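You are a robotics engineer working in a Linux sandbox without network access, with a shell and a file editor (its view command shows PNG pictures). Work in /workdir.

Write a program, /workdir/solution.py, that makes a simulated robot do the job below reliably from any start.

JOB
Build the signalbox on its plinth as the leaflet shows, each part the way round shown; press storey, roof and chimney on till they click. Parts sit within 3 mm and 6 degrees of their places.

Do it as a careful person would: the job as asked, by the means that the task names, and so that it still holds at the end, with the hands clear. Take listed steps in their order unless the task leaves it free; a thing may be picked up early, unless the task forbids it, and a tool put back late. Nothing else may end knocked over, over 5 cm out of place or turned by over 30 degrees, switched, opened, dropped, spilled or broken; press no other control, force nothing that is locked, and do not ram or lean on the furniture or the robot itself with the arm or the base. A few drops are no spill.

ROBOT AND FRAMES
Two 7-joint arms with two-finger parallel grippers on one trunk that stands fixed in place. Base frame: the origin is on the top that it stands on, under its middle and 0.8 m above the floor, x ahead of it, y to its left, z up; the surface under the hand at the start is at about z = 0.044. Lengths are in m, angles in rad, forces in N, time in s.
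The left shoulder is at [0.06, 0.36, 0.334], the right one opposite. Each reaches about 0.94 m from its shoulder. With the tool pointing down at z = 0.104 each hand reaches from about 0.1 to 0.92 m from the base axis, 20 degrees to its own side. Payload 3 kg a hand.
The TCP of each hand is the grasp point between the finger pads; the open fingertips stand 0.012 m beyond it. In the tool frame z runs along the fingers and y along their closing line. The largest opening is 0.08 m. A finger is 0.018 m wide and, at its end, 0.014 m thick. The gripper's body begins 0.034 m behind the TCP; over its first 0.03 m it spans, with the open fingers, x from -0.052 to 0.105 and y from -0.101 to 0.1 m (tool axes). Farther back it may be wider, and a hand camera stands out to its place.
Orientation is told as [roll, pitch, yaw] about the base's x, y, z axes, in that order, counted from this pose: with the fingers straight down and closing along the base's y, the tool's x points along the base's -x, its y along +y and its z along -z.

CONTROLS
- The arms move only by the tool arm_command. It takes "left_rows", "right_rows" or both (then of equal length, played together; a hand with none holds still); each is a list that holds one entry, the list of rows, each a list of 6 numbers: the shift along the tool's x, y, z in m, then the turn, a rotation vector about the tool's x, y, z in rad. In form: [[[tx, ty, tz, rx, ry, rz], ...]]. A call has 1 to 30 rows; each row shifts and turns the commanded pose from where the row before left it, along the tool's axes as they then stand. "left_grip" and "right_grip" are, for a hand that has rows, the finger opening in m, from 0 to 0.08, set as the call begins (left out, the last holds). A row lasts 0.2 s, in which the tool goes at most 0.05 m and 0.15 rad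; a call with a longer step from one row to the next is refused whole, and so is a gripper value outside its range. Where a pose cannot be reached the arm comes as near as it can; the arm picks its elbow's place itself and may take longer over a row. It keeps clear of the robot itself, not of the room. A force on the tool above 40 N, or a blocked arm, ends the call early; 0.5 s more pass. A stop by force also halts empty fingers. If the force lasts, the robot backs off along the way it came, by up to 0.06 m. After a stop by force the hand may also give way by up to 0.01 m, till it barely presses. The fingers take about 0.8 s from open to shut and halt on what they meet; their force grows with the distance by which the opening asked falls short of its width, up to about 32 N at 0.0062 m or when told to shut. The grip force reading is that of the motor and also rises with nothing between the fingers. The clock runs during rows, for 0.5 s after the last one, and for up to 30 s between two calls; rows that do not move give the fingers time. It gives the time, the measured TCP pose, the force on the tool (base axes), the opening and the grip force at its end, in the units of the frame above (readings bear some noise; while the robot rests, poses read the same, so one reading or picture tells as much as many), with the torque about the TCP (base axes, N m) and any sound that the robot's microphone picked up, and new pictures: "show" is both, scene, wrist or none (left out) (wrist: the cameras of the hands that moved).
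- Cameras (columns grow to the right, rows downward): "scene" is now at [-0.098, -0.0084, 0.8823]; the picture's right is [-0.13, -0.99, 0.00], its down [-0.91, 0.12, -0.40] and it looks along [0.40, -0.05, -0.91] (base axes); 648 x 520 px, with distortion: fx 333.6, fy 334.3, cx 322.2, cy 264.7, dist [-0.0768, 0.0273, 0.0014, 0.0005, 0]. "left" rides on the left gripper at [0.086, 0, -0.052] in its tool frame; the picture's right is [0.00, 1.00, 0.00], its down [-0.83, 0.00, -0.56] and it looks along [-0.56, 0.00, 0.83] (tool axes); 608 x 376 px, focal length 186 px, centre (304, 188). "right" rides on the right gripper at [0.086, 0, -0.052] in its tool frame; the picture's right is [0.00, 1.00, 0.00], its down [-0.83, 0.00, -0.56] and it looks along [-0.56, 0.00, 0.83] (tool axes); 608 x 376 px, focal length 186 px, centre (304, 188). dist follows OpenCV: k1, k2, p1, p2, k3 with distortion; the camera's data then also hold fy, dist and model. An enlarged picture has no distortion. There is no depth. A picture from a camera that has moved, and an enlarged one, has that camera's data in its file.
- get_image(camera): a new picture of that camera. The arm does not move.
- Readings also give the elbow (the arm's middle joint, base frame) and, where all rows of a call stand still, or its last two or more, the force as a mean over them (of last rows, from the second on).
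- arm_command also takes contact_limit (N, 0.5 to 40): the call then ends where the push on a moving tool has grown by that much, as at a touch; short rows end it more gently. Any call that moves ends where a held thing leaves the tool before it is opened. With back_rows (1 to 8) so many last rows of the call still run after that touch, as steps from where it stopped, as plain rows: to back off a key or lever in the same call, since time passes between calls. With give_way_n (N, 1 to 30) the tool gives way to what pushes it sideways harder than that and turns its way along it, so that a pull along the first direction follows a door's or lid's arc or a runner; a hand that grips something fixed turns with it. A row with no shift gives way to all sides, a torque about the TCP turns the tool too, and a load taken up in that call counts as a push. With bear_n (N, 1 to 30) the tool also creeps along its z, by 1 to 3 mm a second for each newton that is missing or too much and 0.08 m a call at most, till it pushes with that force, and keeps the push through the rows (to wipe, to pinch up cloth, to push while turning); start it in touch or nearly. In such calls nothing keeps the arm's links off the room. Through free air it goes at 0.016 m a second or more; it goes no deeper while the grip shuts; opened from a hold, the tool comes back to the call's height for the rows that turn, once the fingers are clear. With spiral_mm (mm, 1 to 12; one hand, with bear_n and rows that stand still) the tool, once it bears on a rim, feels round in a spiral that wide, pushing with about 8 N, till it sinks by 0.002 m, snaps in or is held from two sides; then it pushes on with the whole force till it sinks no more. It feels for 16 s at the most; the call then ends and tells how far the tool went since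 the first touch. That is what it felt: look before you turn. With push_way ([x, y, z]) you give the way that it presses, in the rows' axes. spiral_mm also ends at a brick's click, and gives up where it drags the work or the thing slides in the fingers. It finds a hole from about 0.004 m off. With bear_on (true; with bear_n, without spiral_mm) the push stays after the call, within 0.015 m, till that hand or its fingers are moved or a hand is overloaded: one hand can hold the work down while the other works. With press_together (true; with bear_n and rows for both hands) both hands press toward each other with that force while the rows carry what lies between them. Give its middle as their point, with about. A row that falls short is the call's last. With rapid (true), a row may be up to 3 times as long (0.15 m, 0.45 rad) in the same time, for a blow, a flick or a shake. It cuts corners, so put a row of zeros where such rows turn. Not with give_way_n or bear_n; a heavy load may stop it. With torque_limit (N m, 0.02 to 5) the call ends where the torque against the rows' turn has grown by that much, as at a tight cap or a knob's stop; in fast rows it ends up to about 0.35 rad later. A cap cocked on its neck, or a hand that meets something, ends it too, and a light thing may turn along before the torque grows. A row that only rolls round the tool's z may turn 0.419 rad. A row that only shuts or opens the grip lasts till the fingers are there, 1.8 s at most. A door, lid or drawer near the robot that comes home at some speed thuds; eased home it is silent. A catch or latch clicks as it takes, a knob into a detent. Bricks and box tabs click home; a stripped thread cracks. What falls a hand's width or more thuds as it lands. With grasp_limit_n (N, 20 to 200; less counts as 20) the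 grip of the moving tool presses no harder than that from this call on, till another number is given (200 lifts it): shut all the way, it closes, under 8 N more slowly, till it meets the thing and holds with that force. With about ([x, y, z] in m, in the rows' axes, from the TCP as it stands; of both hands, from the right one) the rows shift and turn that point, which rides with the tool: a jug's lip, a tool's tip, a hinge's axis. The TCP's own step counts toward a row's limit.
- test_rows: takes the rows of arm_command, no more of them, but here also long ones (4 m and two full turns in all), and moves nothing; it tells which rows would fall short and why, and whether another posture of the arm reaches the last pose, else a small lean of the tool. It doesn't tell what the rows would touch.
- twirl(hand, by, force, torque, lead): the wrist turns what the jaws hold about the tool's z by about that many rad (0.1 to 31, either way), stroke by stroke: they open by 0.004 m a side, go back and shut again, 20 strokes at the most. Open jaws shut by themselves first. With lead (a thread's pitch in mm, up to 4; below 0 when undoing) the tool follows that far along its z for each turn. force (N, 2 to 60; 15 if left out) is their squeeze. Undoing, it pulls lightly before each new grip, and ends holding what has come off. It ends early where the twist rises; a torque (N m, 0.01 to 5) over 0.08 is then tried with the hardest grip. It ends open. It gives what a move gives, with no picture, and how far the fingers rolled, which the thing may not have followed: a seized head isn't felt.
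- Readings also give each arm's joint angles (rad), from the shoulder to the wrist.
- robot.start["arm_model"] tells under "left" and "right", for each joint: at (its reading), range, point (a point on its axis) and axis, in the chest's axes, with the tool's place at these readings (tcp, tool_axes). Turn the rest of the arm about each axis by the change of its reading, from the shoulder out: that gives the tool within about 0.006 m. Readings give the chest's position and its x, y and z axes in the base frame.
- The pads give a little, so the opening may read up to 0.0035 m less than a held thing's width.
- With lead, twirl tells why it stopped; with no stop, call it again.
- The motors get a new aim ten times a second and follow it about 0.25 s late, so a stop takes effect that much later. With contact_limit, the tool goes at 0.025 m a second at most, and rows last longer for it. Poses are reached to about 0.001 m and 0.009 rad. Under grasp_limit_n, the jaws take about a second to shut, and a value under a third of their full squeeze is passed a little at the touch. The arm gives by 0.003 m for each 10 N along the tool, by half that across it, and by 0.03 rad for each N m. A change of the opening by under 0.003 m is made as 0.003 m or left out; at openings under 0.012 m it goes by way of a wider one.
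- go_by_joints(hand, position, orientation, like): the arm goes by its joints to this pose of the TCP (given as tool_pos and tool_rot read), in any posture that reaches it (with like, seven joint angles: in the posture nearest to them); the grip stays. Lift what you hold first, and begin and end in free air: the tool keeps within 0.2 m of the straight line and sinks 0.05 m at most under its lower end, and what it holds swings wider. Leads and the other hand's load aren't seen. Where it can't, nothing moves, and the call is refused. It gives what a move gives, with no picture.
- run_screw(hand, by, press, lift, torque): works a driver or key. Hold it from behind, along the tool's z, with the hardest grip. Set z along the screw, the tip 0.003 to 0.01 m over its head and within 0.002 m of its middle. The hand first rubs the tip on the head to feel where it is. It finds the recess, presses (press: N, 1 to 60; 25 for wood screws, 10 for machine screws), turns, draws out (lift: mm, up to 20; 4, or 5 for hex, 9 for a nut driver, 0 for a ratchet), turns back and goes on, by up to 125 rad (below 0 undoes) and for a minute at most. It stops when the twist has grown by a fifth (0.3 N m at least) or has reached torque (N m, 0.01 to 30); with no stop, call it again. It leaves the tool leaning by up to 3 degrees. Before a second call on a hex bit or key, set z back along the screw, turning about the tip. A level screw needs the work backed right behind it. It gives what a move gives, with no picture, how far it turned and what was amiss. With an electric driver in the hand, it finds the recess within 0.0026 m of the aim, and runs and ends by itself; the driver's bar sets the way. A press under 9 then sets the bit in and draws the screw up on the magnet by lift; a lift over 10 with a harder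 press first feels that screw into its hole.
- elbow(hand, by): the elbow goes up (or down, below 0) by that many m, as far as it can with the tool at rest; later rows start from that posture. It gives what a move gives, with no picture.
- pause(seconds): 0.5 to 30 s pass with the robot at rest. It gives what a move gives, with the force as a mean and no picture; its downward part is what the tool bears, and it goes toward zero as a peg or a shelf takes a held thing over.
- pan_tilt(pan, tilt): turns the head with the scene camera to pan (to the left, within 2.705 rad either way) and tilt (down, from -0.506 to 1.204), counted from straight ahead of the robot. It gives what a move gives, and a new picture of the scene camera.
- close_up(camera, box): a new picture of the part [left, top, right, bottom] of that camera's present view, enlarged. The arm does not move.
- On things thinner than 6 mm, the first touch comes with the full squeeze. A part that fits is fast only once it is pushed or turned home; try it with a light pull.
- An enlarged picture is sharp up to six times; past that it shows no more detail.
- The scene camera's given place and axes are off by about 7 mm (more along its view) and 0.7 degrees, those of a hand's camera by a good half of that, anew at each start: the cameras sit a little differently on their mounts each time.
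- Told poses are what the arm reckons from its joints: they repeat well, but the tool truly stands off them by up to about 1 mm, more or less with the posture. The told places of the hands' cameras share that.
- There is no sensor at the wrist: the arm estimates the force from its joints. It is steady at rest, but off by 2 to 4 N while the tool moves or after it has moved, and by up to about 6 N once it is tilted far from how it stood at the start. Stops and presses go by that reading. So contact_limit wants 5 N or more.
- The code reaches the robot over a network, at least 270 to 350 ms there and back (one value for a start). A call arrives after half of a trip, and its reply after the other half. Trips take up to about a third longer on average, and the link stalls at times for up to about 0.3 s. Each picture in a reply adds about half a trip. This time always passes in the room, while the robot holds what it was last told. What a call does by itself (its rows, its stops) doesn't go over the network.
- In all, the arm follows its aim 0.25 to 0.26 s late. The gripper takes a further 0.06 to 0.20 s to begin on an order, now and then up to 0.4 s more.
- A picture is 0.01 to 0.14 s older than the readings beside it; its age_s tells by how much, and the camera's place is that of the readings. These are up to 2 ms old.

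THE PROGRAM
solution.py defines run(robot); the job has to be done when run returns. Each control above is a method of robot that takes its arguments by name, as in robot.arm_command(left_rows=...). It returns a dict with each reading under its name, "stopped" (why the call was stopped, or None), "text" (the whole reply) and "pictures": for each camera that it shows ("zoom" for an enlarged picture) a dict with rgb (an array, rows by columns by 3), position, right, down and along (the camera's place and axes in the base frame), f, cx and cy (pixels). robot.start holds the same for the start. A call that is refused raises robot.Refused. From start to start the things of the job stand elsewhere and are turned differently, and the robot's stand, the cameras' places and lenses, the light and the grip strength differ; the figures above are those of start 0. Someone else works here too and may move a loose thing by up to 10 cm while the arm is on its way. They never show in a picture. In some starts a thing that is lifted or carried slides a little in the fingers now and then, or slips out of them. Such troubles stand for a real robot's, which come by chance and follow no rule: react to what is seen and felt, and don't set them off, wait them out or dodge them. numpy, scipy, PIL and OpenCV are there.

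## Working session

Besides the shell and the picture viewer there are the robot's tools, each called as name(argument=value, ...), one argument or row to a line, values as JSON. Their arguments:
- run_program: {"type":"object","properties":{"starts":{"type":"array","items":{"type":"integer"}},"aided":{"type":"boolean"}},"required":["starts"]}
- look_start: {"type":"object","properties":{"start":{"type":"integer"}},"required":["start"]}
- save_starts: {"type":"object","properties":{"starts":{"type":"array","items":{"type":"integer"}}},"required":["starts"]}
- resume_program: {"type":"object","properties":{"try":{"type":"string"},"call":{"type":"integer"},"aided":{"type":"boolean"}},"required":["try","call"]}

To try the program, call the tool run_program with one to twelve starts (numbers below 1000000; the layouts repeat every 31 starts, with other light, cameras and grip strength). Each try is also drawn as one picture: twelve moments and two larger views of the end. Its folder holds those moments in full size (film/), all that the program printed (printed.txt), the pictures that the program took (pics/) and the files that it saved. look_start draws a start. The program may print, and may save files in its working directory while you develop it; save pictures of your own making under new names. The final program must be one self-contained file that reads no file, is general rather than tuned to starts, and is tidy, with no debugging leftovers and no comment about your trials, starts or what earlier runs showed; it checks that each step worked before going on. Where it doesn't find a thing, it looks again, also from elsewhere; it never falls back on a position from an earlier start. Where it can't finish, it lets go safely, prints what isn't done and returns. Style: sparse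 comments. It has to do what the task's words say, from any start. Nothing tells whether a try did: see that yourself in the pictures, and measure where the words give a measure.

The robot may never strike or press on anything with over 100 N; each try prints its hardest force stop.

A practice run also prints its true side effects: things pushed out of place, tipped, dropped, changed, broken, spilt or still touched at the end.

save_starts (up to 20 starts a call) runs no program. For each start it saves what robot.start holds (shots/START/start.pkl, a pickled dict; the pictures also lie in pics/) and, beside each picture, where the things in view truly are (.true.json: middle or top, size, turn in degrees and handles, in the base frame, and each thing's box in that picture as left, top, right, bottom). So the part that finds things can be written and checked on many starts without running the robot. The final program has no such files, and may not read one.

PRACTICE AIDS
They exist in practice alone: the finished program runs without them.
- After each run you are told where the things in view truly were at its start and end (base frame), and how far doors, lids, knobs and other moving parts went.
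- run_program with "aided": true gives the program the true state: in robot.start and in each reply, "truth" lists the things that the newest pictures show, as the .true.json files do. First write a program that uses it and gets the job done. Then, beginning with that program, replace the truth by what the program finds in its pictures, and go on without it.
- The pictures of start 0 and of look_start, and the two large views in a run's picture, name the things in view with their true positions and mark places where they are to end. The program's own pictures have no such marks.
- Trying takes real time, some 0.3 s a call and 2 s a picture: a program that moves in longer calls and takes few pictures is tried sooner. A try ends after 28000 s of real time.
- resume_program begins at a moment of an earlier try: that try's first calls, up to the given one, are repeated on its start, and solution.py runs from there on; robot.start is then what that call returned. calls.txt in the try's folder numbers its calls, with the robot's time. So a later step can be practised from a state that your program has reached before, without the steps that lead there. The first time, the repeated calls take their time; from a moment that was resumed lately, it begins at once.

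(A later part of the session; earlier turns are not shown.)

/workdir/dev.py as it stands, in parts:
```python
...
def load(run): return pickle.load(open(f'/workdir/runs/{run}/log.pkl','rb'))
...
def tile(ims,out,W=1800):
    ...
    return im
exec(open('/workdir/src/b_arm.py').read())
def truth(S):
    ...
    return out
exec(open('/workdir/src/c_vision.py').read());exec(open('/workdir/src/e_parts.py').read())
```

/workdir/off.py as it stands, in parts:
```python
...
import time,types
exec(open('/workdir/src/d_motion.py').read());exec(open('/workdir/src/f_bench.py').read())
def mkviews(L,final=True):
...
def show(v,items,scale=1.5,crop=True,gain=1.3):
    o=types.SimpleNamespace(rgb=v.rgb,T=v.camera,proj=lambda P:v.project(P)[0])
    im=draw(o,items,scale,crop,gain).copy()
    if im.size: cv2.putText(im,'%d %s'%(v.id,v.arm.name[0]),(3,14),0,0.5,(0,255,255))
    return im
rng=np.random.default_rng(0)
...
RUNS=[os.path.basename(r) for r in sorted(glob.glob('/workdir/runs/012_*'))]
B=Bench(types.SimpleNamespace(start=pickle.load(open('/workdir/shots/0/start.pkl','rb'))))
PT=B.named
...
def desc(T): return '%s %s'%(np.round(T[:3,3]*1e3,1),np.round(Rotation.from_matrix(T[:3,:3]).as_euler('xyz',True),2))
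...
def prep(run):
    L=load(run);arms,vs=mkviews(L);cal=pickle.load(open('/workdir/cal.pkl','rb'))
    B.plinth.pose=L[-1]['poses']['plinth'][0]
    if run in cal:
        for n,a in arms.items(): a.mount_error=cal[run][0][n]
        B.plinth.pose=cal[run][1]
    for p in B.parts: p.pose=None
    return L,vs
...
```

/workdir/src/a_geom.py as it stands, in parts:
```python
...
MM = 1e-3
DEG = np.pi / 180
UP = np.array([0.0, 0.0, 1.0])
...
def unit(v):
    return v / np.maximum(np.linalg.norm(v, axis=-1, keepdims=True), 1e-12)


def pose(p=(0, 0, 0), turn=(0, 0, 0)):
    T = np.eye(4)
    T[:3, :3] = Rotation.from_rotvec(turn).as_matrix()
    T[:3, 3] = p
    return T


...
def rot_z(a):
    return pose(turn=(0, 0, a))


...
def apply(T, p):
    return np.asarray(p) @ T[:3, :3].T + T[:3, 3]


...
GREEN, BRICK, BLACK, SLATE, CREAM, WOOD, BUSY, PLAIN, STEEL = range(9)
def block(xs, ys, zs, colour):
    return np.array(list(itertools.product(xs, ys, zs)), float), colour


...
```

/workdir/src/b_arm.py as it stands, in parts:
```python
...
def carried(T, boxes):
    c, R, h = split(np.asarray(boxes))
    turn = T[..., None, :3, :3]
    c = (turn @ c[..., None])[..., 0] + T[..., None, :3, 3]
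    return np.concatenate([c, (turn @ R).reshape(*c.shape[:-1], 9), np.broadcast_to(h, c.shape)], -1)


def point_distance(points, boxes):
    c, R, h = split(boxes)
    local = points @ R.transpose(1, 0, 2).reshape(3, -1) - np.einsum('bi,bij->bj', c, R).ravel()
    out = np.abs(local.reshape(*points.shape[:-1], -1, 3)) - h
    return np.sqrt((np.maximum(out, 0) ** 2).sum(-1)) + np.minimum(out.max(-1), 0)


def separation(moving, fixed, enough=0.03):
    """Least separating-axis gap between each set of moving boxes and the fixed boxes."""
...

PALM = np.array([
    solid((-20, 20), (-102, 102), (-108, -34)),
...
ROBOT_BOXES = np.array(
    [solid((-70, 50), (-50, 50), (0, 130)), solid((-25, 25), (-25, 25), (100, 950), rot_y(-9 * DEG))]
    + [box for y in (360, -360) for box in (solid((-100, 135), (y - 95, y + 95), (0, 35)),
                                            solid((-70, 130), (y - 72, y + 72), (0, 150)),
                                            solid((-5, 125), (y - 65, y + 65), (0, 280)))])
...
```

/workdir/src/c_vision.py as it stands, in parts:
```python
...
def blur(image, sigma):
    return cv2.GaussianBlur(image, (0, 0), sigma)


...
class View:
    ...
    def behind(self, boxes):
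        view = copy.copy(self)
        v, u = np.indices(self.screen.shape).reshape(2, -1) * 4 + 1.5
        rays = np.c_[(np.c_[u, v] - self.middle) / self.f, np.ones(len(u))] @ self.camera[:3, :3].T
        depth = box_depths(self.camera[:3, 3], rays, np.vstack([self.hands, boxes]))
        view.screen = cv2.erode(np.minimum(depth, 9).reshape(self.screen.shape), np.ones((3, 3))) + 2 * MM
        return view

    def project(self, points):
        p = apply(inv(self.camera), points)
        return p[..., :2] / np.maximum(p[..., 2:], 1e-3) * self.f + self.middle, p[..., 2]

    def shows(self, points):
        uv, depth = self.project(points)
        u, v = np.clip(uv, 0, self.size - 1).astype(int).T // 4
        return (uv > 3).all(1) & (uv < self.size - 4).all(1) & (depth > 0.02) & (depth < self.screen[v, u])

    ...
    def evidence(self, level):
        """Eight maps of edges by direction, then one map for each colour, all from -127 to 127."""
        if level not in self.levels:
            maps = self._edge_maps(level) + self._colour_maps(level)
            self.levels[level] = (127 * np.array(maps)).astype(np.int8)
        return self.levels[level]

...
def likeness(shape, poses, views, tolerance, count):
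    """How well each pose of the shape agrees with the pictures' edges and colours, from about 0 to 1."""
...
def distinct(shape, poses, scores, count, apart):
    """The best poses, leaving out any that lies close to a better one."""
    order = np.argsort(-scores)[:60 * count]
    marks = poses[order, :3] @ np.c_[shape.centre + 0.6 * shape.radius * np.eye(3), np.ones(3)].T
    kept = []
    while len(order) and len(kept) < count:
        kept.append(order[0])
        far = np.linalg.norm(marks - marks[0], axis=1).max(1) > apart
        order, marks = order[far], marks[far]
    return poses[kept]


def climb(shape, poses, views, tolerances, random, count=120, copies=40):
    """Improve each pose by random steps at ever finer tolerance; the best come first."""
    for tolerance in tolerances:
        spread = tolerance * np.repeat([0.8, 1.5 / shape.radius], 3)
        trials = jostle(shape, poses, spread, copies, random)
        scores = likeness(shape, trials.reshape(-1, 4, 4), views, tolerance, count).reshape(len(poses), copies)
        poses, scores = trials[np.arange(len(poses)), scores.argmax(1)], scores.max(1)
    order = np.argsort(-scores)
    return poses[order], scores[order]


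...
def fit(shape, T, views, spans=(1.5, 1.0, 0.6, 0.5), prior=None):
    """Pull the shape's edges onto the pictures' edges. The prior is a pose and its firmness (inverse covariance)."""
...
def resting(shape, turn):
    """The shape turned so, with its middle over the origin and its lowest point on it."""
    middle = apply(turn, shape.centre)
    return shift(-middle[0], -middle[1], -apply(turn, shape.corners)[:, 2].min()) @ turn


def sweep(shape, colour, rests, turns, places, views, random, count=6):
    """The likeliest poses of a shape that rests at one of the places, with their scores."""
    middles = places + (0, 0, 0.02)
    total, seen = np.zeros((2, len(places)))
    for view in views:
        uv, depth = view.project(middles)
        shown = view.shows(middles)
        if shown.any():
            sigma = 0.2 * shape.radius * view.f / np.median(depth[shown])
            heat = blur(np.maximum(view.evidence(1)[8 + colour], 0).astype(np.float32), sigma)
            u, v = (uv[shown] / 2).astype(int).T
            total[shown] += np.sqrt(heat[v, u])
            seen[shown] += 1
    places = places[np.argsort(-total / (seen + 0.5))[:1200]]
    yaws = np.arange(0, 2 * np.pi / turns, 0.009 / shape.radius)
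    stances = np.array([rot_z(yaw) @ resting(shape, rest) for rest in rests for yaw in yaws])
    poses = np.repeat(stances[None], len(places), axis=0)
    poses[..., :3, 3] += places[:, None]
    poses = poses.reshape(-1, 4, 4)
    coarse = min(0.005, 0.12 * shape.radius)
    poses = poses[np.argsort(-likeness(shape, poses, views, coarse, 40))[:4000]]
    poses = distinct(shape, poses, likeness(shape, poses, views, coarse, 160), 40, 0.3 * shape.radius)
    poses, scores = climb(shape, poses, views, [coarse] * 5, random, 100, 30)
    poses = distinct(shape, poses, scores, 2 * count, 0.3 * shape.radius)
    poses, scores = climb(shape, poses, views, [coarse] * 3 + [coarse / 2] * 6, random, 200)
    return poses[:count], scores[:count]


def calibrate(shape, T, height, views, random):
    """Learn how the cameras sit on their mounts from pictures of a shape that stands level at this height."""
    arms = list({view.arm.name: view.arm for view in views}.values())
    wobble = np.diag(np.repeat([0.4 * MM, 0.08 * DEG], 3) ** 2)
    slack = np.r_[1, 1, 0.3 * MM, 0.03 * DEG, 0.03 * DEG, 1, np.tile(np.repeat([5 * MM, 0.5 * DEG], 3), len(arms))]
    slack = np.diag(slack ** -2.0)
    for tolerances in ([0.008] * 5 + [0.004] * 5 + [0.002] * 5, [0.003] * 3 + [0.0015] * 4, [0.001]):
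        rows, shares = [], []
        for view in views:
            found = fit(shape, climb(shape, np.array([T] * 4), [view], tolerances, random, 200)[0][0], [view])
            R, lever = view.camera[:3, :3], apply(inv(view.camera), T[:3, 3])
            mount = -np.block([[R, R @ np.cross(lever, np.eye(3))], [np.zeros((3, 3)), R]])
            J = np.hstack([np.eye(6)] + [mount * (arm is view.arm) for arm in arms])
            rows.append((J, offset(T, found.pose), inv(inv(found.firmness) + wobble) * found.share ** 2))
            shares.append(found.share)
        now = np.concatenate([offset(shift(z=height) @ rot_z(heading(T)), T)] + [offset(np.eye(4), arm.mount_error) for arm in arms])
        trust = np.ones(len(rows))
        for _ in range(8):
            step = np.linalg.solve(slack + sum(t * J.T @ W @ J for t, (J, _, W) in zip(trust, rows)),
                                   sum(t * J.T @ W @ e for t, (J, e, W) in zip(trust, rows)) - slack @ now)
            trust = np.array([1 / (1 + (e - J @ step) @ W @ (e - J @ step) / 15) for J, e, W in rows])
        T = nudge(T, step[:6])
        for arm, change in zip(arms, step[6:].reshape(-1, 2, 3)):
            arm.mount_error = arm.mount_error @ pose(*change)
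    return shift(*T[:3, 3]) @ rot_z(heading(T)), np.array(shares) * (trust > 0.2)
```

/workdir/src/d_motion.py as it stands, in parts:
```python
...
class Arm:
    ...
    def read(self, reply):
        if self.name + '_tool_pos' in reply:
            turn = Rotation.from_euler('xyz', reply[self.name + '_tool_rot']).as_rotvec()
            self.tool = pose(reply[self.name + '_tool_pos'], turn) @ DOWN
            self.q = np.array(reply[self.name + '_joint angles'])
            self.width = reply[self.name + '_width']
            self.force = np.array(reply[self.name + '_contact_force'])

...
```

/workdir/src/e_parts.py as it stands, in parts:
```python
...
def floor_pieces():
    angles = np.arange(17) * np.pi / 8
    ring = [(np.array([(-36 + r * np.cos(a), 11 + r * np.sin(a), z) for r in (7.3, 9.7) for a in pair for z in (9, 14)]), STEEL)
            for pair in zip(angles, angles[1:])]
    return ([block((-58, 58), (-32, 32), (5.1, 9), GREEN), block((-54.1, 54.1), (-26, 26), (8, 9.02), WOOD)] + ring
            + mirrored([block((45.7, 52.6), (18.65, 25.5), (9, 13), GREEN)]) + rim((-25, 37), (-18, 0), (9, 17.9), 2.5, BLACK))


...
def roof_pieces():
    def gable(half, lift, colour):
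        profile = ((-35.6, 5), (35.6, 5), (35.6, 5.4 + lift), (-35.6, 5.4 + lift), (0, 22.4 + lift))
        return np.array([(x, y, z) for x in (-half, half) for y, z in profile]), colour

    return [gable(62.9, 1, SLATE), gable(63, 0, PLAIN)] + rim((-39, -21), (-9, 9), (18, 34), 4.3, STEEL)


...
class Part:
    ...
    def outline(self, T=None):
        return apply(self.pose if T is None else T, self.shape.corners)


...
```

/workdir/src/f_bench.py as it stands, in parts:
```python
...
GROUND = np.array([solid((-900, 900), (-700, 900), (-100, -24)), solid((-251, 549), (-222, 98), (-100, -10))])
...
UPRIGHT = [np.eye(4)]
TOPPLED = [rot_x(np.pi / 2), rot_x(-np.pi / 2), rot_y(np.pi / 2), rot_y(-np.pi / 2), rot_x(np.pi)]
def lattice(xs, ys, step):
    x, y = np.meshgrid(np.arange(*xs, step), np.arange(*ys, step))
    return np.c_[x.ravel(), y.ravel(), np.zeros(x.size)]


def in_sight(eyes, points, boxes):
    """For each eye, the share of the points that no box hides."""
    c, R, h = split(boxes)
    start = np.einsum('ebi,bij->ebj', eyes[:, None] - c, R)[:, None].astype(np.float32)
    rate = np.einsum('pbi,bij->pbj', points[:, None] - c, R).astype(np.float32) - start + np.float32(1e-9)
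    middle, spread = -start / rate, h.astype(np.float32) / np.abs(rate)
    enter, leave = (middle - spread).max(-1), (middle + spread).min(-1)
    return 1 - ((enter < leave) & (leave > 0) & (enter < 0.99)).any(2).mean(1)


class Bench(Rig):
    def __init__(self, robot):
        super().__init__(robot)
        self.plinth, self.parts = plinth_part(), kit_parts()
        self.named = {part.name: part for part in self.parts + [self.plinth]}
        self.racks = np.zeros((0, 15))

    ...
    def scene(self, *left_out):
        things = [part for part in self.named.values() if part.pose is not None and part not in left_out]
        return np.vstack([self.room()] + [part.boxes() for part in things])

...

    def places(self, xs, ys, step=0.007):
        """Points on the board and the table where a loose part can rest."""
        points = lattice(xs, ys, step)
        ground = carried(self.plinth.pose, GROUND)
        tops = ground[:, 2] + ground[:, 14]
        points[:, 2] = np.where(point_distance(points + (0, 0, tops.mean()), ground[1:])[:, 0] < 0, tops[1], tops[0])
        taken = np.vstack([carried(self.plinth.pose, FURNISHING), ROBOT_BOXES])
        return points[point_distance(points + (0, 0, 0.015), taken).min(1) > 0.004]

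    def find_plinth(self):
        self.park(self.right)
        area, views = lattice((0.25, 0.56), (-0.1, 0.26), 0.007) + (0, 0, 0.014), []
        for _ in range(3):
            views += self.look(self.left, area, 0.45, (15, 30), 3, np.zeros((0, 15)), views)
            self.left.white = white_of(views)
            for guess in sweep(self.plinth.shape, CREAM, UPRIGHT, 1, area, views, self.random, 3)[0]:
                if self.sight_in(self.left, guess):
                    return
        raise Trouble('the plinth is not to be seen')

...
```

View /workdir/v/a.png

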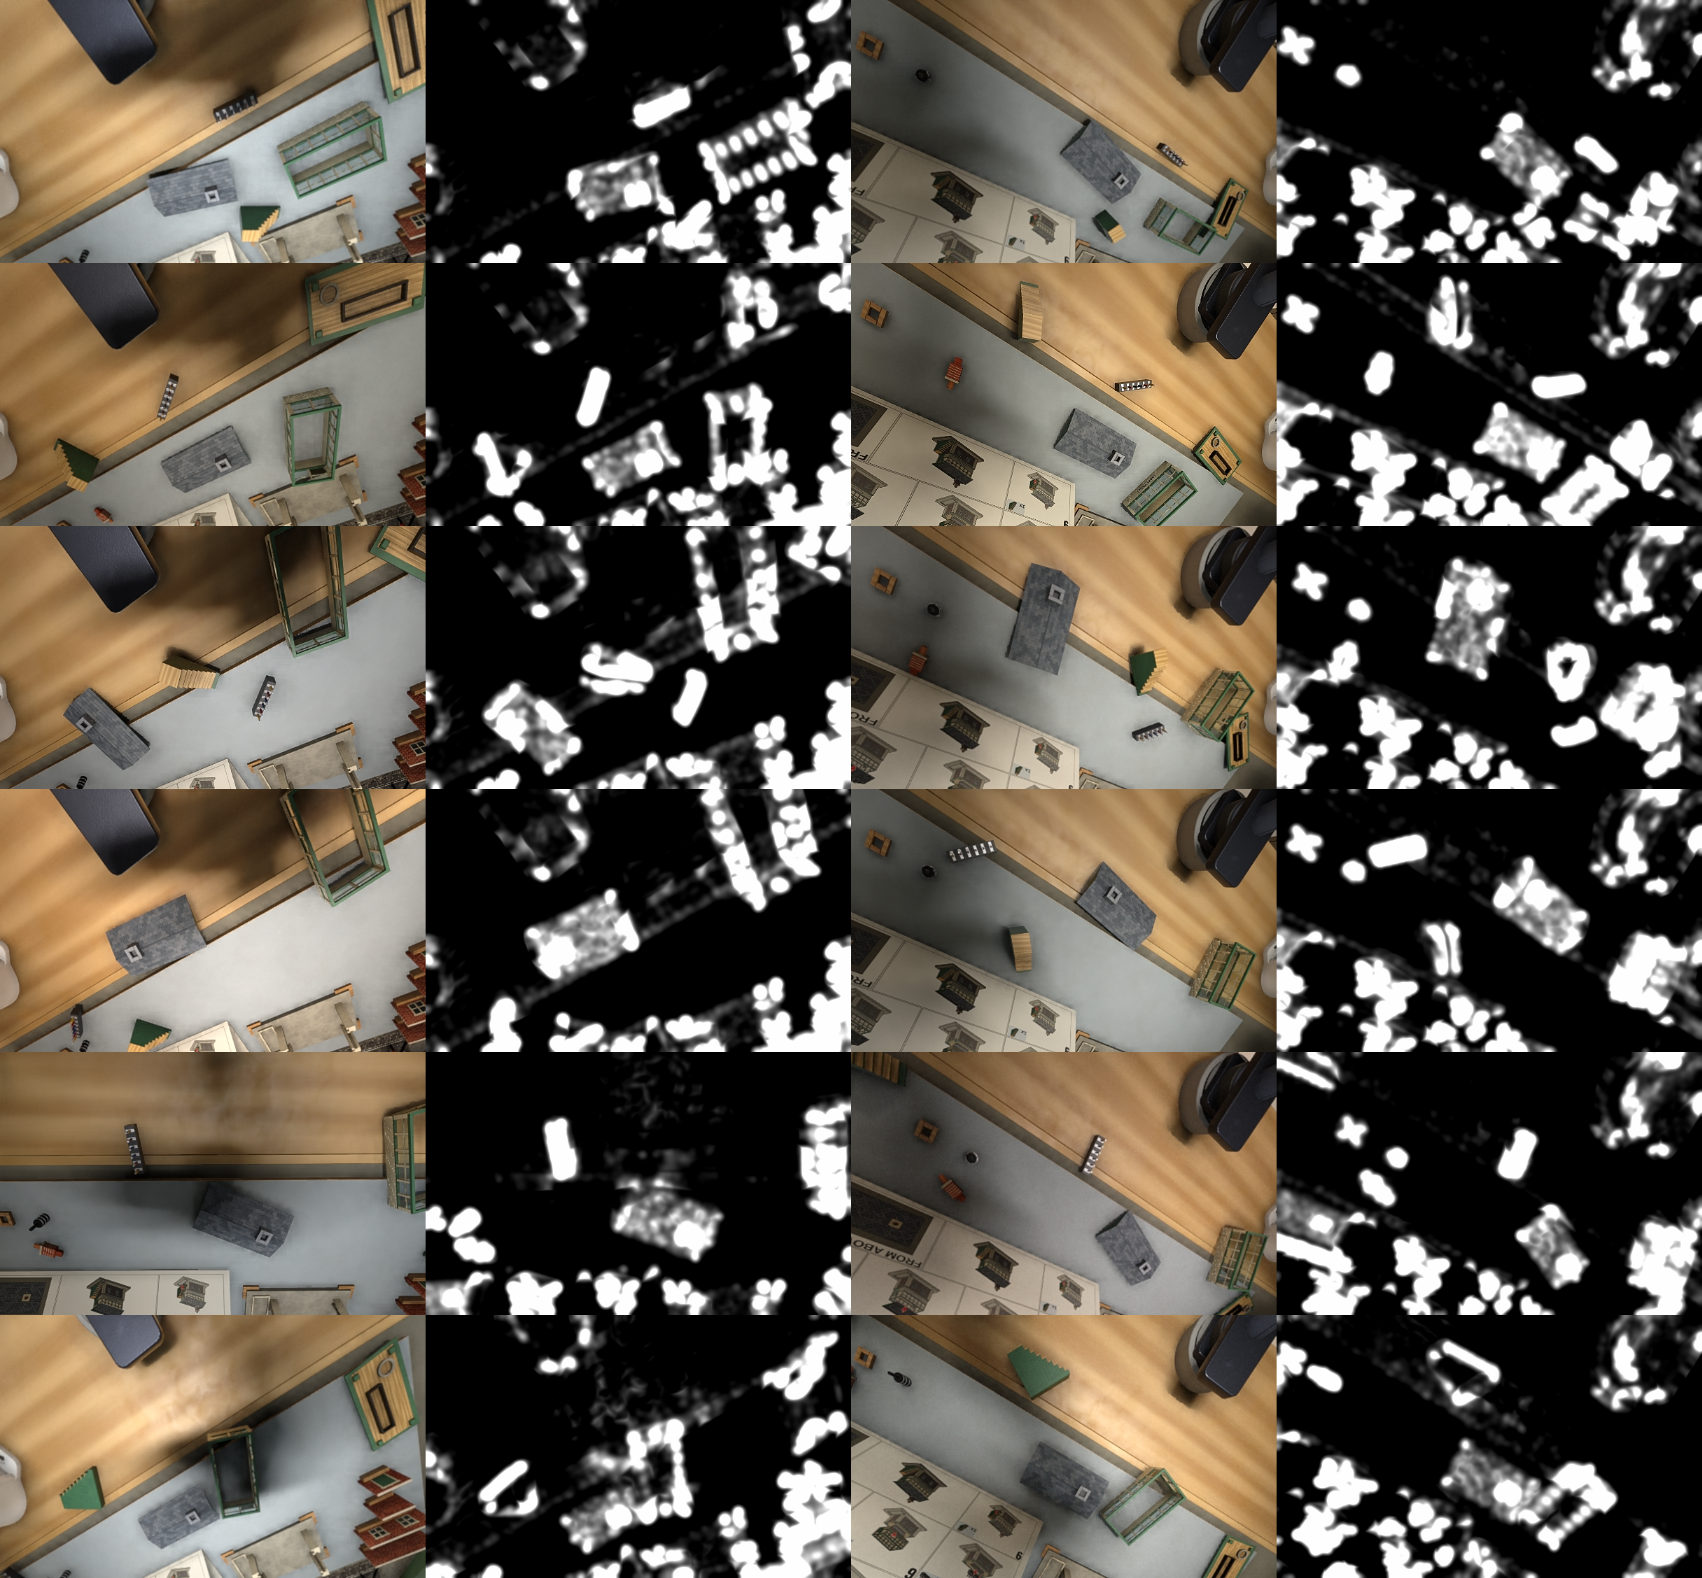

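```bash
cd /workdir; python3 - <<'E'
s=open('src/c_vision.py').read()
a=s.index('def sweep(');b=s.index('def calibrate(')
s=s[:a]+'''def sweep(part, rests, places, views, taken, random, count=6):
    """The likeliest poses of a part that rests at one of the places, clear of the taken boxes, with their scores."""
    shape = part.shape
    middles = places + (0, 0, 0.015)
    total, seen = np.zeros((2, len(places)))
    for view in views:
        uv, depth = view.project(middles)
        shown = view.shows(middles)
        if shown.any():
            sigma = 0.2 * shape.radius * view.f / np.median(depth[shown])
            u, v = (uv[shown] / 2).astype(int).T
            hue, busy = (blur(np.maximum(view.evidence(1)[8 + k], 0) / np.float32(127), sigma)[v, u] for k in (part.colour, BUSY))
            total[shown] += np.sqrt((hue + 0.02) * busy)
            seen[shown] += 1
    places = places[np.argsort(-total / (seen + 0.5))[:900]]
    stances = np.array([rot_z(yaw) @ resting(shape, rest) for rest in rests
                        for yaw in np.arange(0, 2 * np.pi / (part.turns if rest[2, 2] > 0.9 else 1), 0.009 / shape.radius)])
    poses = np.repeat(stances[None], len(places), axis=0)
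    poses[..., :3, 3] += places[:, None]
    poses = poses.reshape(-1, 4, 4)
    coarse = min(0.005, 0.12 * shape.radius)
    poses = poses[np.argsort(-likeness(shape, poses, views, coarse, 40))[:4000]]
    scores = likeness(shape, poses, views, coarse, 160)
    for kept, tolerances, samples in ((50, [coarse] * 6, 100), (2 * count, [coarse] * 4 + [coarse / 2] * 6, 200), (count, [], 0)):
        scores = scores + 20 * np.minimum(separation(carried(poses, part.body), taken, 0) + 0.004, 0)
        order = distinct(shape, poses, scores, kept, 0.3 * shape.radius)
        poses, scores = climb(shape, poses[order], views, tolerances, random, samples, 30) if tolerances else (poses[order], scores[order])
    return poses, scores


'''+s[b:]
s=s.replace('''    """The best poses, leaving out any that lies close to a better one."""''','''    """Which poses are the best, leaving out any that lies close to a better one."""''').replace("    return poses[kept]\n","    return kept\n")
open('src/c_vision.py','w').write(s)
E
cat > t2.py <<'E'
from off import *
TP=pickle.load(open('tp.pkl','rb'))
def same(p,A,Bp):
    if p.name=='heater': return np.linalg.norm(apply(A,p.shape.centre)-apply(Bp,p.shape.centre))<0.008
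    return min(np.linalg.norm(p.outline(A@rot_z(k*2*np.pi/p.turns))-p.outline(Bp),axis=1).mean() for k in range(p.turns))<0.009
for run in RUNS[int(sys.argv[1])::2]:
    L,vs=prep(run);print(run);out=[]
    for name in ['window wall','door wall','long blind wall','short blind wall','roof','storey','floor','stairs','chimney','heater','lever frame']:
        p=PT[name]
        sv=[v.behind(B.scene()) for v in vs if v.tag in('survey','white')]
        places=B.places((0.08,0.53),(-0.52,0.46));places=places[point_distance(places+(0,0,.01),B.scene()).min(1)>0.0]
        T=TP[run,name];t0=time.time()
        rests=UPRIGHT+({'chimney':TOPPLED[:1],'lever frame':TOPPLED[:1],'stairs':TOPPLED[2:4]}.get(p.name,[]))
        P,s=sweep(p,rests,places,sv,B.scene()[2:],rng,6)
        k=[i for i in range(len(P)) if same(p,P[i],T)]
        far=[round(float(x),2) for x,Q in zip(s,P) if np.linalg.norm(apply(Q,p.shape.centre)-apply(T,p.shape.centre))>0.025]
        out.append('%s %s %.2f/%s'%(name[:6],'' if k[:1]==[0] else 'RANK%s'%k[:1],s[0],far[:1]))
        p.pose=P[0]
        if 'wall' in name:
            pass
    print('  ',' | '.join(out))
E
export OMP_NUM_THREADS=1; time (python3 t2.py 0 > o0.txt &  python3 t2.py 1 > o1.txt; wait); cat o0.txt o1.txt
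```

```text
012_start62
   window  0.36/[0.17] | door w  0.41/[0.24] | long b  0.54/[0.39] | short   0.53/[0.38] | roof  0.54/[0.43] | storey  0.31/[0.15] | floor RANK[] 0.21/[0.17] | stairs  0.37/[0.15] | chimne  0.25/[] | heater  0.38/[0.31] | lever  RANK[] 0.37/[0.31]
012_start65
   window  0.42/[0.16] | door w  0.41/[0.28] | long b  0.51/[0.39] | short   0.55/[0.39] | roof  0.70/[0.47] | storey  0.32/[0.13] | floor  0.31/[0.14] | stairs  0.26/[0.17] | chimne  0.46/[] | heater  0.55/[0.27] | lever  RANK[] 0.32/[0.27]
012_start68
   window  0.43/[0.18] | door w  0.45/[0.24] | long b  0.52/[0.37] | short   0.58/[0.4] | roof  0.68/[0.44] | storey  0.30/[0.15] | floor  0.38/[0.2] | stairs  0.22/[0.14] | chimne  0.60/[] | heater  0.58/[0.32] | lever  RANK[] 0.33/[0.27]
012_start74
   window  0.43/[0.17] | door w  0.43/[0.24] | long b  0.54/[0.41] | short   0.56/[0.39] | roof  0.64/[0.46] | storey  0.33/[0.13] | floor  0.41/[0.16] | stairs  0.37/[0.15] | chimne  0.38/[] | heater  0.45/[0.25] | lever  RANK[] 0.34/[0.28]
012_start64
   window  0.42/[0.15] | door w  0.39/[0.25] | long b  0.52/[0.4] | short   0.54/[0.39] | roof  0.66/[0.45] | storey  0.35/[0.14] | floor  0.38/[0.09] | stairs  0.31/[0.19] | chimne  0.49/[] | heater  0.46/[0.25] | lever  RANK[] 0.35/[0.35]
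012_start67
   window  0.39/[0.19] | door w  0.47/[0.28] | long b  0.53/[0.36] | short   0.54/[0.37] | roof  0.67/[0.45] | storey  0.29/[0.13] | floor  0.38/[0.14] | stairs  0.36/[0.18] | chimne  0.42/[] | heater  0.51/[0.26] | lever   0.36/[0.3]
012_start70
   window  0.42/[0.17] | door w  0.47/[0.3] | long b  0.57/[0.43] | short   0.59/[0.39] | roof  0.60/[0.4] | storey  0.25/[0.14] | floor  0.39/[0.13] | stairs  0.37/[0.27] | chimne  0.39/[] | heater  0.46/[0.33] | lever   0.33/[]
012_start77
   window  0.36/[0.17] | door w  0.40/[0.27] | long b  0.54/[0.41] | short   0.56/[0.41] | roof  0.68/[0.46] | storey RANK[1] 0.28/[0.14] | floor  0.38/[0.13] | stairs  0.30/[0.23] | chimne  0.43/[] | heater  0.47/[0.28] | lever   0.36/[0.28]
real	0m56.957s
user	1m50.230s
sys	0m0.566s
```

```bash
cd /workdir; cat > t.py <<'E'
from off import *
TP=pickle.load(open('tp.pkl','rb'))
ims=[]
for run,name in (('012_start62','floor'),('012_start64','lever frame'),('012_start65','lever frame')):
    L,vs=prep(run);p=PT[name]
    for q in B.parts: q.pose=None if q is p else TP[run,q.name]
    sv=[v.behind(B.scene()) for v in vs if v.tag in('survey','white')];T=TP[run,name]
    places=B.places((0.08,0.53),(-0.52,0.46));places=places[point_distance(places+(0,0,.01),B.scene()).min(1)>0.0]
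    P,s=sweep(p,UPRIGHT+(TOPPLED[:1] if 'lev' in name else []),places,sv,B.scene()[2:],rng,6)
    print(desc(T),separation(carried(T[None],p.body),B.scene()[2:]),likeness(p.shape,T[None],sv,.0025,200))
    for Q,x in zip(P,s): print('  ',desc(Q),round(x,2))
    ims+=[show(v,[(p.shape,P[0])],2) for v in sv if v.shows(apply(P[0],p.shape.spots)).mean()>0.3][:5]
tile(ims,'v/a.png',1850)
E
python3 t.py
```

```text
[195.1 245.3  10.7] [ -0.28 -14.35   1.02] [0.021] [0.283]
   [195.2 246.4   9.4] [  1.13 -12.02   2.  ] 0.29
   [163.1 246.2  -2.1] [ 2.07 -6.94  2.41] 0.17
   [181.  245.9   1.8] [  -2.95   12.44 -178.79] 0.14
   [208.6 251.9  -2.9] [3.05 7.36 8.97] 0.14
   [194.4 247.1  -0.3] [  -3.21   -0.1  -176.49] 0.13
   [201.2 244.9 -10. ] [-14.5   -0.9    3.55] 0.12
[158.8 -43.   -0. ] [ -0.82  -0.12 126.02] [0.03] [0.227]
   [189.3 257.   -4.5] [-5.03 -8.23 -9.99] 0.38
   [152.2 -46.1 -16.3] [ 20.52  -8.47 121.93] 0.33
   [194.8 259.1  -5.7] [ -2.45   0.89 168.75] 0.32
   [175.4 151.4  -5.4] [  5.15   6.93 172.62] 0.29
   [187.8 247.5  -4.9] [  1.56  11.21 141.73] 0.28
   [194.2 235.8  -0.8] [-0.16  3.47 47.41] 0.28
[261.9  53.5  14.7] [  0.05   0.04 -44.57] [0.03] [0.286]
   [263.4  53.   16.1] [ -3.23   3.21 135.78] 0.34
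   [263.8  54.3  -4.2] [  3.52   4.04 -59.78] 0.34
   [273.8  61.1  -2.7] [-29.37  -9.33 137.27] 0.31
   [260.9  54.8  -0.6] [ -3.22   8.24 143.04] 0.3
   [225.2 285.2   9.3] [-12.66  17.97  10.39] 0.28
   [232.7 303.8   6.2] [-19.37  14.09  96.13] 0.28
```

View /workdir/v/a.png

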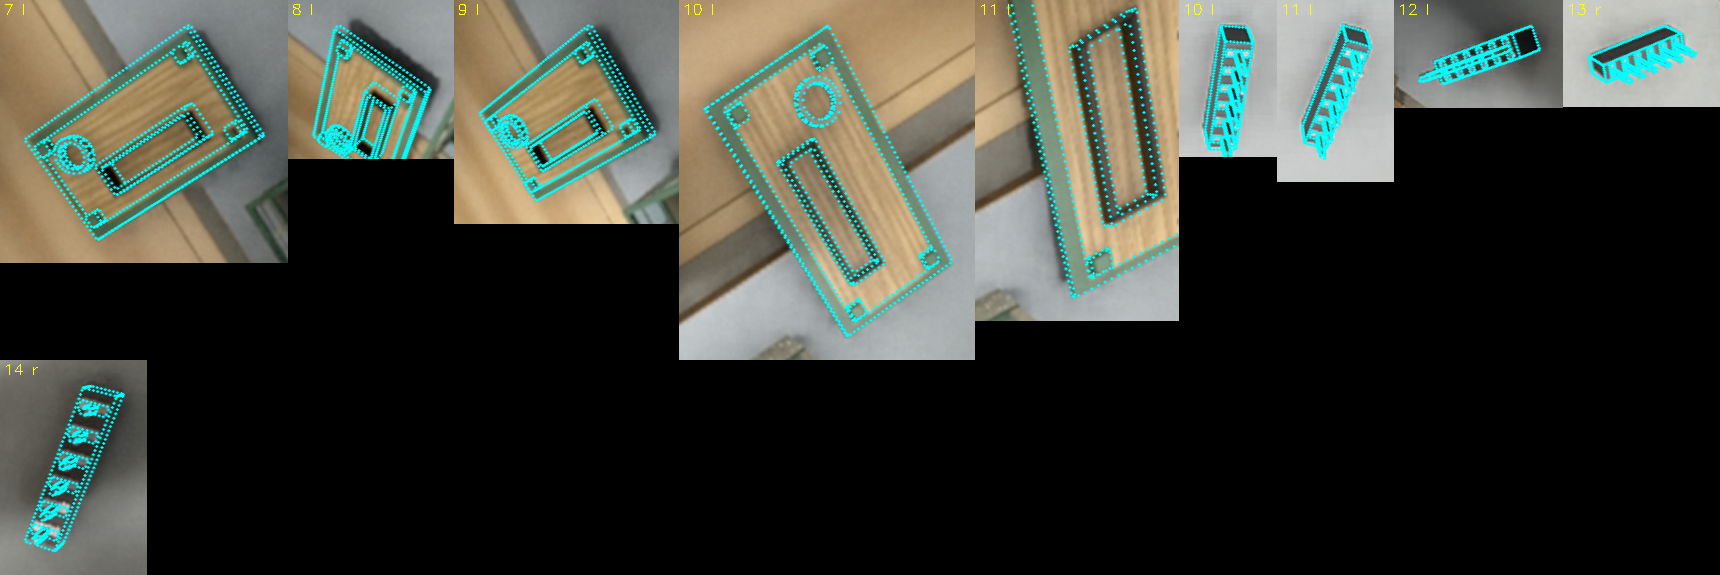

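```bash
cd /workdir; python3 - <<'E'
s=open('src/c_vision.py').read()
a=s.index('def sweep(');b=s.index('def calibrate(')
s=s[:a]+'''def sweep(part, rests, places, views, scene, random, count=6):
    """The likeliest poses of a part that rests at one of the places in the scene, with their scores."""
    def unlikely(poses):
        clear = separation(carried(poses, part.body), scene, 0.015)
        return 15 * np.maximum(np.abs(clear) - 0.003, 0) if len(scene) else 0

    shape = part.shape
    middles = places[:, :3, 3] + (0, 0, 0.015)
    total, seen = np.zeros((2, len(places)))
    for view in views:
        uv, depth = view.project(middles)
        shown = view.shows(middles)
        if shown.any():
            sigma = 0.2 * shape.radius * view.f / np.median(depth[shown])
            u, v = (uv[shown] / 2).astype(int).T
            hue, busy = (blur(np.maximum(view.evidence(1)[8 + k], 0) / np.float32(127), sigma)[v, u] for k in (part.colour, BUSY))
            total[shown] += np.sqrt((hue + 0.02) * busy)
            seen[shown] += 1
    places = places[np.argsort(-total / (seen + 0.5))[:1000]]
    stances = np.array([rot_z(yaw) @ resting(shape, rest) for rest in rests
                        for yaw in np.arange(0, 2 * np.pi / (part.turns if rest[2, 2] > 0.9 else 1), 0.009 / shape.radius)])
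    poses = (places[:, None] @ stances).reshape(-1, 4, 4)
    coarse = min(0.005, 0.12 * shape.radius)
    poses = poses[np.argsort(-likeness(shape, poses, views, coarse, 40))[:4000]]
    scores = likeness(shape, poses, views, coarse, 160) - unlikely(poses)
    for kept, tolerances, samples in ((50, [coarse] * 6, 100), (2 * count, [coarse] * 4 + [coarse / 2] * 6, 200)):
        poses = poses[distinct(shape, poses, scores, kept, 0.3 * shape.radius)]
        poses, scores = climb(shape, poses, views, tolerances, random, samples, 30, unlikely)
    best = distinct(shape, poses, scores, count, 0.3 * shape.radius)
    return poses[best], scores[best]


'''+s[b:]
s=s.replace("def climb(shape, poses, views, tolerances, random, count=120, copies=40):","def climb(shape, poses, views, tolerances, random, count=120, copies=40, unlikely=lambda poses: 0):")
s=s.replace("        scores = likeness(shape, trials.reshape(-1, 4, 4), views, tolerance, count).reshape(len(poses), copies)\n",
"        flat = trials.reshape(-1, 4, 4)\n        scores = (likeness(shape, flat, views, tolerance, count) - unlikely(flat)).reshape(len(poses), copies)\n")
open('src/c_vision.py','w').write(s)
s=open('src/f_bench.py').read()
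a=s.index('    def places(');b=s.index('    def find_plinth')
s=s[:a]+'''    def places(self, points, scene):
        """Poses at the points on which a loose part can rest: level, or sloping over the board's edge."""
        table, board = carried(self.plinth.pose, GROUND)
        low, high = table[2] + table[14], board[2] + board[14]
        points = np.c_[points[:, :2], np.full(len(points), high)]
        edge = board[None] + np.r_[np.zeros(14), 1]
        out = point_distance(points, edge)[:, 0]
        level = standing_at(points - np.outer(out > 0, UP) * (high - low))
        near = np.abs(out - 0.01) < 0.035
        fall = np.hstack([point_distance(points[near] + MM * axis, edge) - out[near, None] for axis in np.eye(3)[:2]])
        sloping = standing_at(points[near] - np.outer(np.clip(0.25 * out[near], -0.004, 0.012), UP))
        sloping[:, :3, :3] = Rotation.from_rotvec(0.25 * np.cross(UP, unit(np.c_[fall, 0 * out[near]]))).as_matrix()
        places = np.vstack([level, sloping])
        return places[point_distance(places[:, :3, 3] + (0, 0, 0.016), np.vstack([scene, ROBOT_BOXES])).min(1) > 0]

'''+s[b:]
s=s.replace('''def in_sight(''','''def standing_at(points):
    poses = np.tile(np.eye(4), (len(points), 1, 1))
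    poses[:, :3, 3] = points
    return poses


def in_sight(''')
s=s.replace("sweep(self.plinth.shape, CREAM, UPRIGHT, 1, area, views, self.random, 3)","sweep(self.plinth, UPRIGHT, standing_at(area), views, NOTHING, self.random, 3)").replace("np.zeros((0, 15))","NOTHING")
open('src/f_bench.py','w').write(s)
s=open('src/b_arm.py').read()
s=s.replace("PALM = np.array([","NOTHING = np.zeros((0, 15))\nPALM = np.array([")
open('src/b_arm.py','w').write(s)
s=open('src/e_parts.py').read()
s=s.replace("block((-54.1, 54.1), (-26, 26), (8, 9.02), WOOD)] + ring","block((-54.1, 54.1), (-26, 26), (8, 9.02), WOOD),\n             block((-45.6, 45.6), (-23, 23), (0, 5.1), PLAIN)] + ring")
s=s.replace("    return [gable(62.9, 1, SLATE), gable(63, 0, PLAIN)] + rim","    return [gable(62.9, 1, SLATE), gable(63, 0, PLAIN), block((-52, 52), (-25, 25), (0, 5), PLAIN)] + rim")
open('src/e_parts.py','w').write(s)
E
sed -i 's/places=B.places.*$/places=B.places(lattice((0.08,0.53),(-0.52,0.46),0.007),B.scene())/; s/B.scene()\[2:\]/B.scene()/' t2.py
export OMP_NUM_THREADS=1; time (python3 t2.py 0 > o0.txt &  python3 t2.py 1 > o1.txt; wait); cat o0.txt o1.txt
cat > t3.py <<'E'
from off import *
TP=pickle.load(open('tp.pkl','rb'))
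def same(p,A,Bp):
    if p.name=='heater': return np.linalg.norm(apply(A,p.shape.centre)-apply(Bp,p.shape.centre))*1e3
    return min(np.linalg.norm(p.outline(A@rot_z(k*2*np.pi/p.turns))-p.outline(Bp),axis=1).mean() for k in range(p.turns))*1e3
def judge(p,T,vs):
    f=fit(p.shape,T,vs);each=[fit(p.shape,f.pose,[v],(1.0,0.6,0.5),(f.pose,np.diag(np.repeat([1*MM,0.5*DEG],3)**-2.))) for v in vs]
    return f.pose,np.mean([e.share for e in each]),np.mean([likeness(p.shape,e.pose[None],[v],0.0008,400)[0] for e,v in zip(each,vs)])
for run in RUNS[int(sys.argv[1])::2]:
    L,vs=prep(run);print(run)
    for name in ['window wall','door wall','roof','storey','floor','stairs','chimney','heater','lever frame']:
        p=PT[name]
        for q in B.parts: q.pose=None if q is p else TP[run,q.name]
        cv=[v.behind(B.scene()) for v in vs if v.tag==name];T=TP[run,name];t0=time.time()
        c=apply(T,p.shape.centre)+rng.normal(size=3)*0.005
        places=B.places(lattice((c[0]-.02,c[0]+.02),(c[1]-.02,c[1]+.02),0.005),B.scene())
        P,s=sweep(p,UPRIGHT+TOPPLED,places,cv,B.scene(),rng,4)
        J=[judge(p,Q,cv) for Q in climb(p.shape,P,cv,[.0015]*4,rng,300)[0]]
        print('  %-11s %.1fs'%(name,time.time()-t0),' | '.join('%4.1fmm %.2f %.2f'%(same(p,j[0],T),j[1],j[2]) for j in J))
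E
time (python3 t3.py 0 > o0.txt &  python3 t3.py 1 > o1.txt; wait); cat o0.txt o1.txt
```

```text
012_start62
   window  0.36/[0.16] | door w  0.40/[0.27] | long b  0.51/[0.39] | short   0.51/[0.36] | roof  0.57/[0.35] | storey  0.31/[0.13] | floor  0.27/[0.09] | stairs  0.35/[0.11] | chimne RANK[1] 0.26/[] | heater  0.42/[0.22] | lever  RANK[1] 0.29/[0.29]
012_start65
   window  0.42/[0.17] | door w  0.43/[0.25] | long b  0.51/[0.36] | short   0.55/[0.38] | roof  0.67/[0.25] | storey  0.32/[0.13] | floor  0.38/[0.07] | stairs  0.27/[0.1] | chimne  0.46/[] | heater  0.54/[0.24] | lever   0.33/[0.19]
012_start68
   window  0.43/[0.17] | door w  0.44/[0.2] | long b  0.52/[0.32] | short   0.59/[0.36] | roof  0.66/[0.48] | storey  0.32/[0.13] | floor  0.35/[0.13] | stairs  0.24/[0.14] | chimne  0.54/[] | heater  0.58/[0.3] | lever   0.35/[0.23]
012_start74
   window  0.42/[0.19] | door w  0.43/[0.25] | long b  0.53/[0.34] | short   0.58/[0.38] | roof  0.64/[0.38] | storey  0.32/[0.12] | floor  0.37/[0.15] | stairs  0.38/[0.08] | chimne  0.38/[] | heater  0.47/[0.23] | lever   0.29/[0.22]
012_start64
   window  0.40/[0.19] | door w  0.40/[0.28] | long b  0.52/[0.42] | short   0.56/[0.38] | roof  0.65/[0.41] | storey  0.36/[0.11] | floor  0.38/[0.11] | stairs  0.31/[0.09] | chimne  0.49/[] | heater  0.47/[0.22] | lever   0.30/[0.26]
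012_start67
   window  0.41/[0.19] | door w  0.46/[0.21] | long b  0.52/[0.36] | short   0.55/[0.34] | roof  0.67/[0.4] | storey  0.30/[0.07] | floor  0.39/[0.07] | stairs  0.38/[0.15] | chimne  0.40/[] | heater  0.52/[0.29] | lever   0.36/[]
012_start70
   window  0.42/[0.16] | door w  0.48/[0.27] | long b  0.57/[0.4] | short   0.60/[0.38] | roof  0.60/[0.42] | storey RANK[1] 0.24/[0.08] | floor  0.39/[0.13] | stairs RANK[1] 0.36/[0.23] | chimne  0.39/[] | heater  0.46/[0.35] | lever   0.36/[]
012_start77
   window  0.40/[0.16] | door w  0.40/[0.27] | long b  0.54/[0.37] | short   0.55/[0.35] | roof  0.65/[0.35] | storey RANK[1] 0.29/[0.12] | floor  0.38/[0.15] | stairs  0.29/[0.12] | chimne  0.43/[] | heater  0.47/[0.21] | lever   0.37/[0.22]
012_start62
012_start64
real	1m3.297s
user	2m3.221s
sys	0m0.595s
Traceback (most recent call last):
  File "/workdir/t3.py", line 16, in <module>
    places=B.places(lattice((c[0]-.02,c[0]+.02),(c[1]-.02,c[1]+.02),0.005),B.scene())
  File "<string>", line 119, in places
  File "<string>", line 25, in point_distance
ValueError: cannot reshape array of size 0 into shape (0,newaxis,3)
Traceback (most recent call last):
  File "/workdir/t3.py", line 16, in <module>
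    places=B.places(lattice((c[0]-.02,c[0]+.02),(c[1]-.02,c[1]+.02),0.005),B.scene())
  File "<string>", line 119, in places
  File "<string>", line 25, in point_distance
ValueError: cannot reshape array of size 0 into shape (0,newaxis,3)

real	0m3.471s
user	0m6.588s
sys	0m0.191s
```

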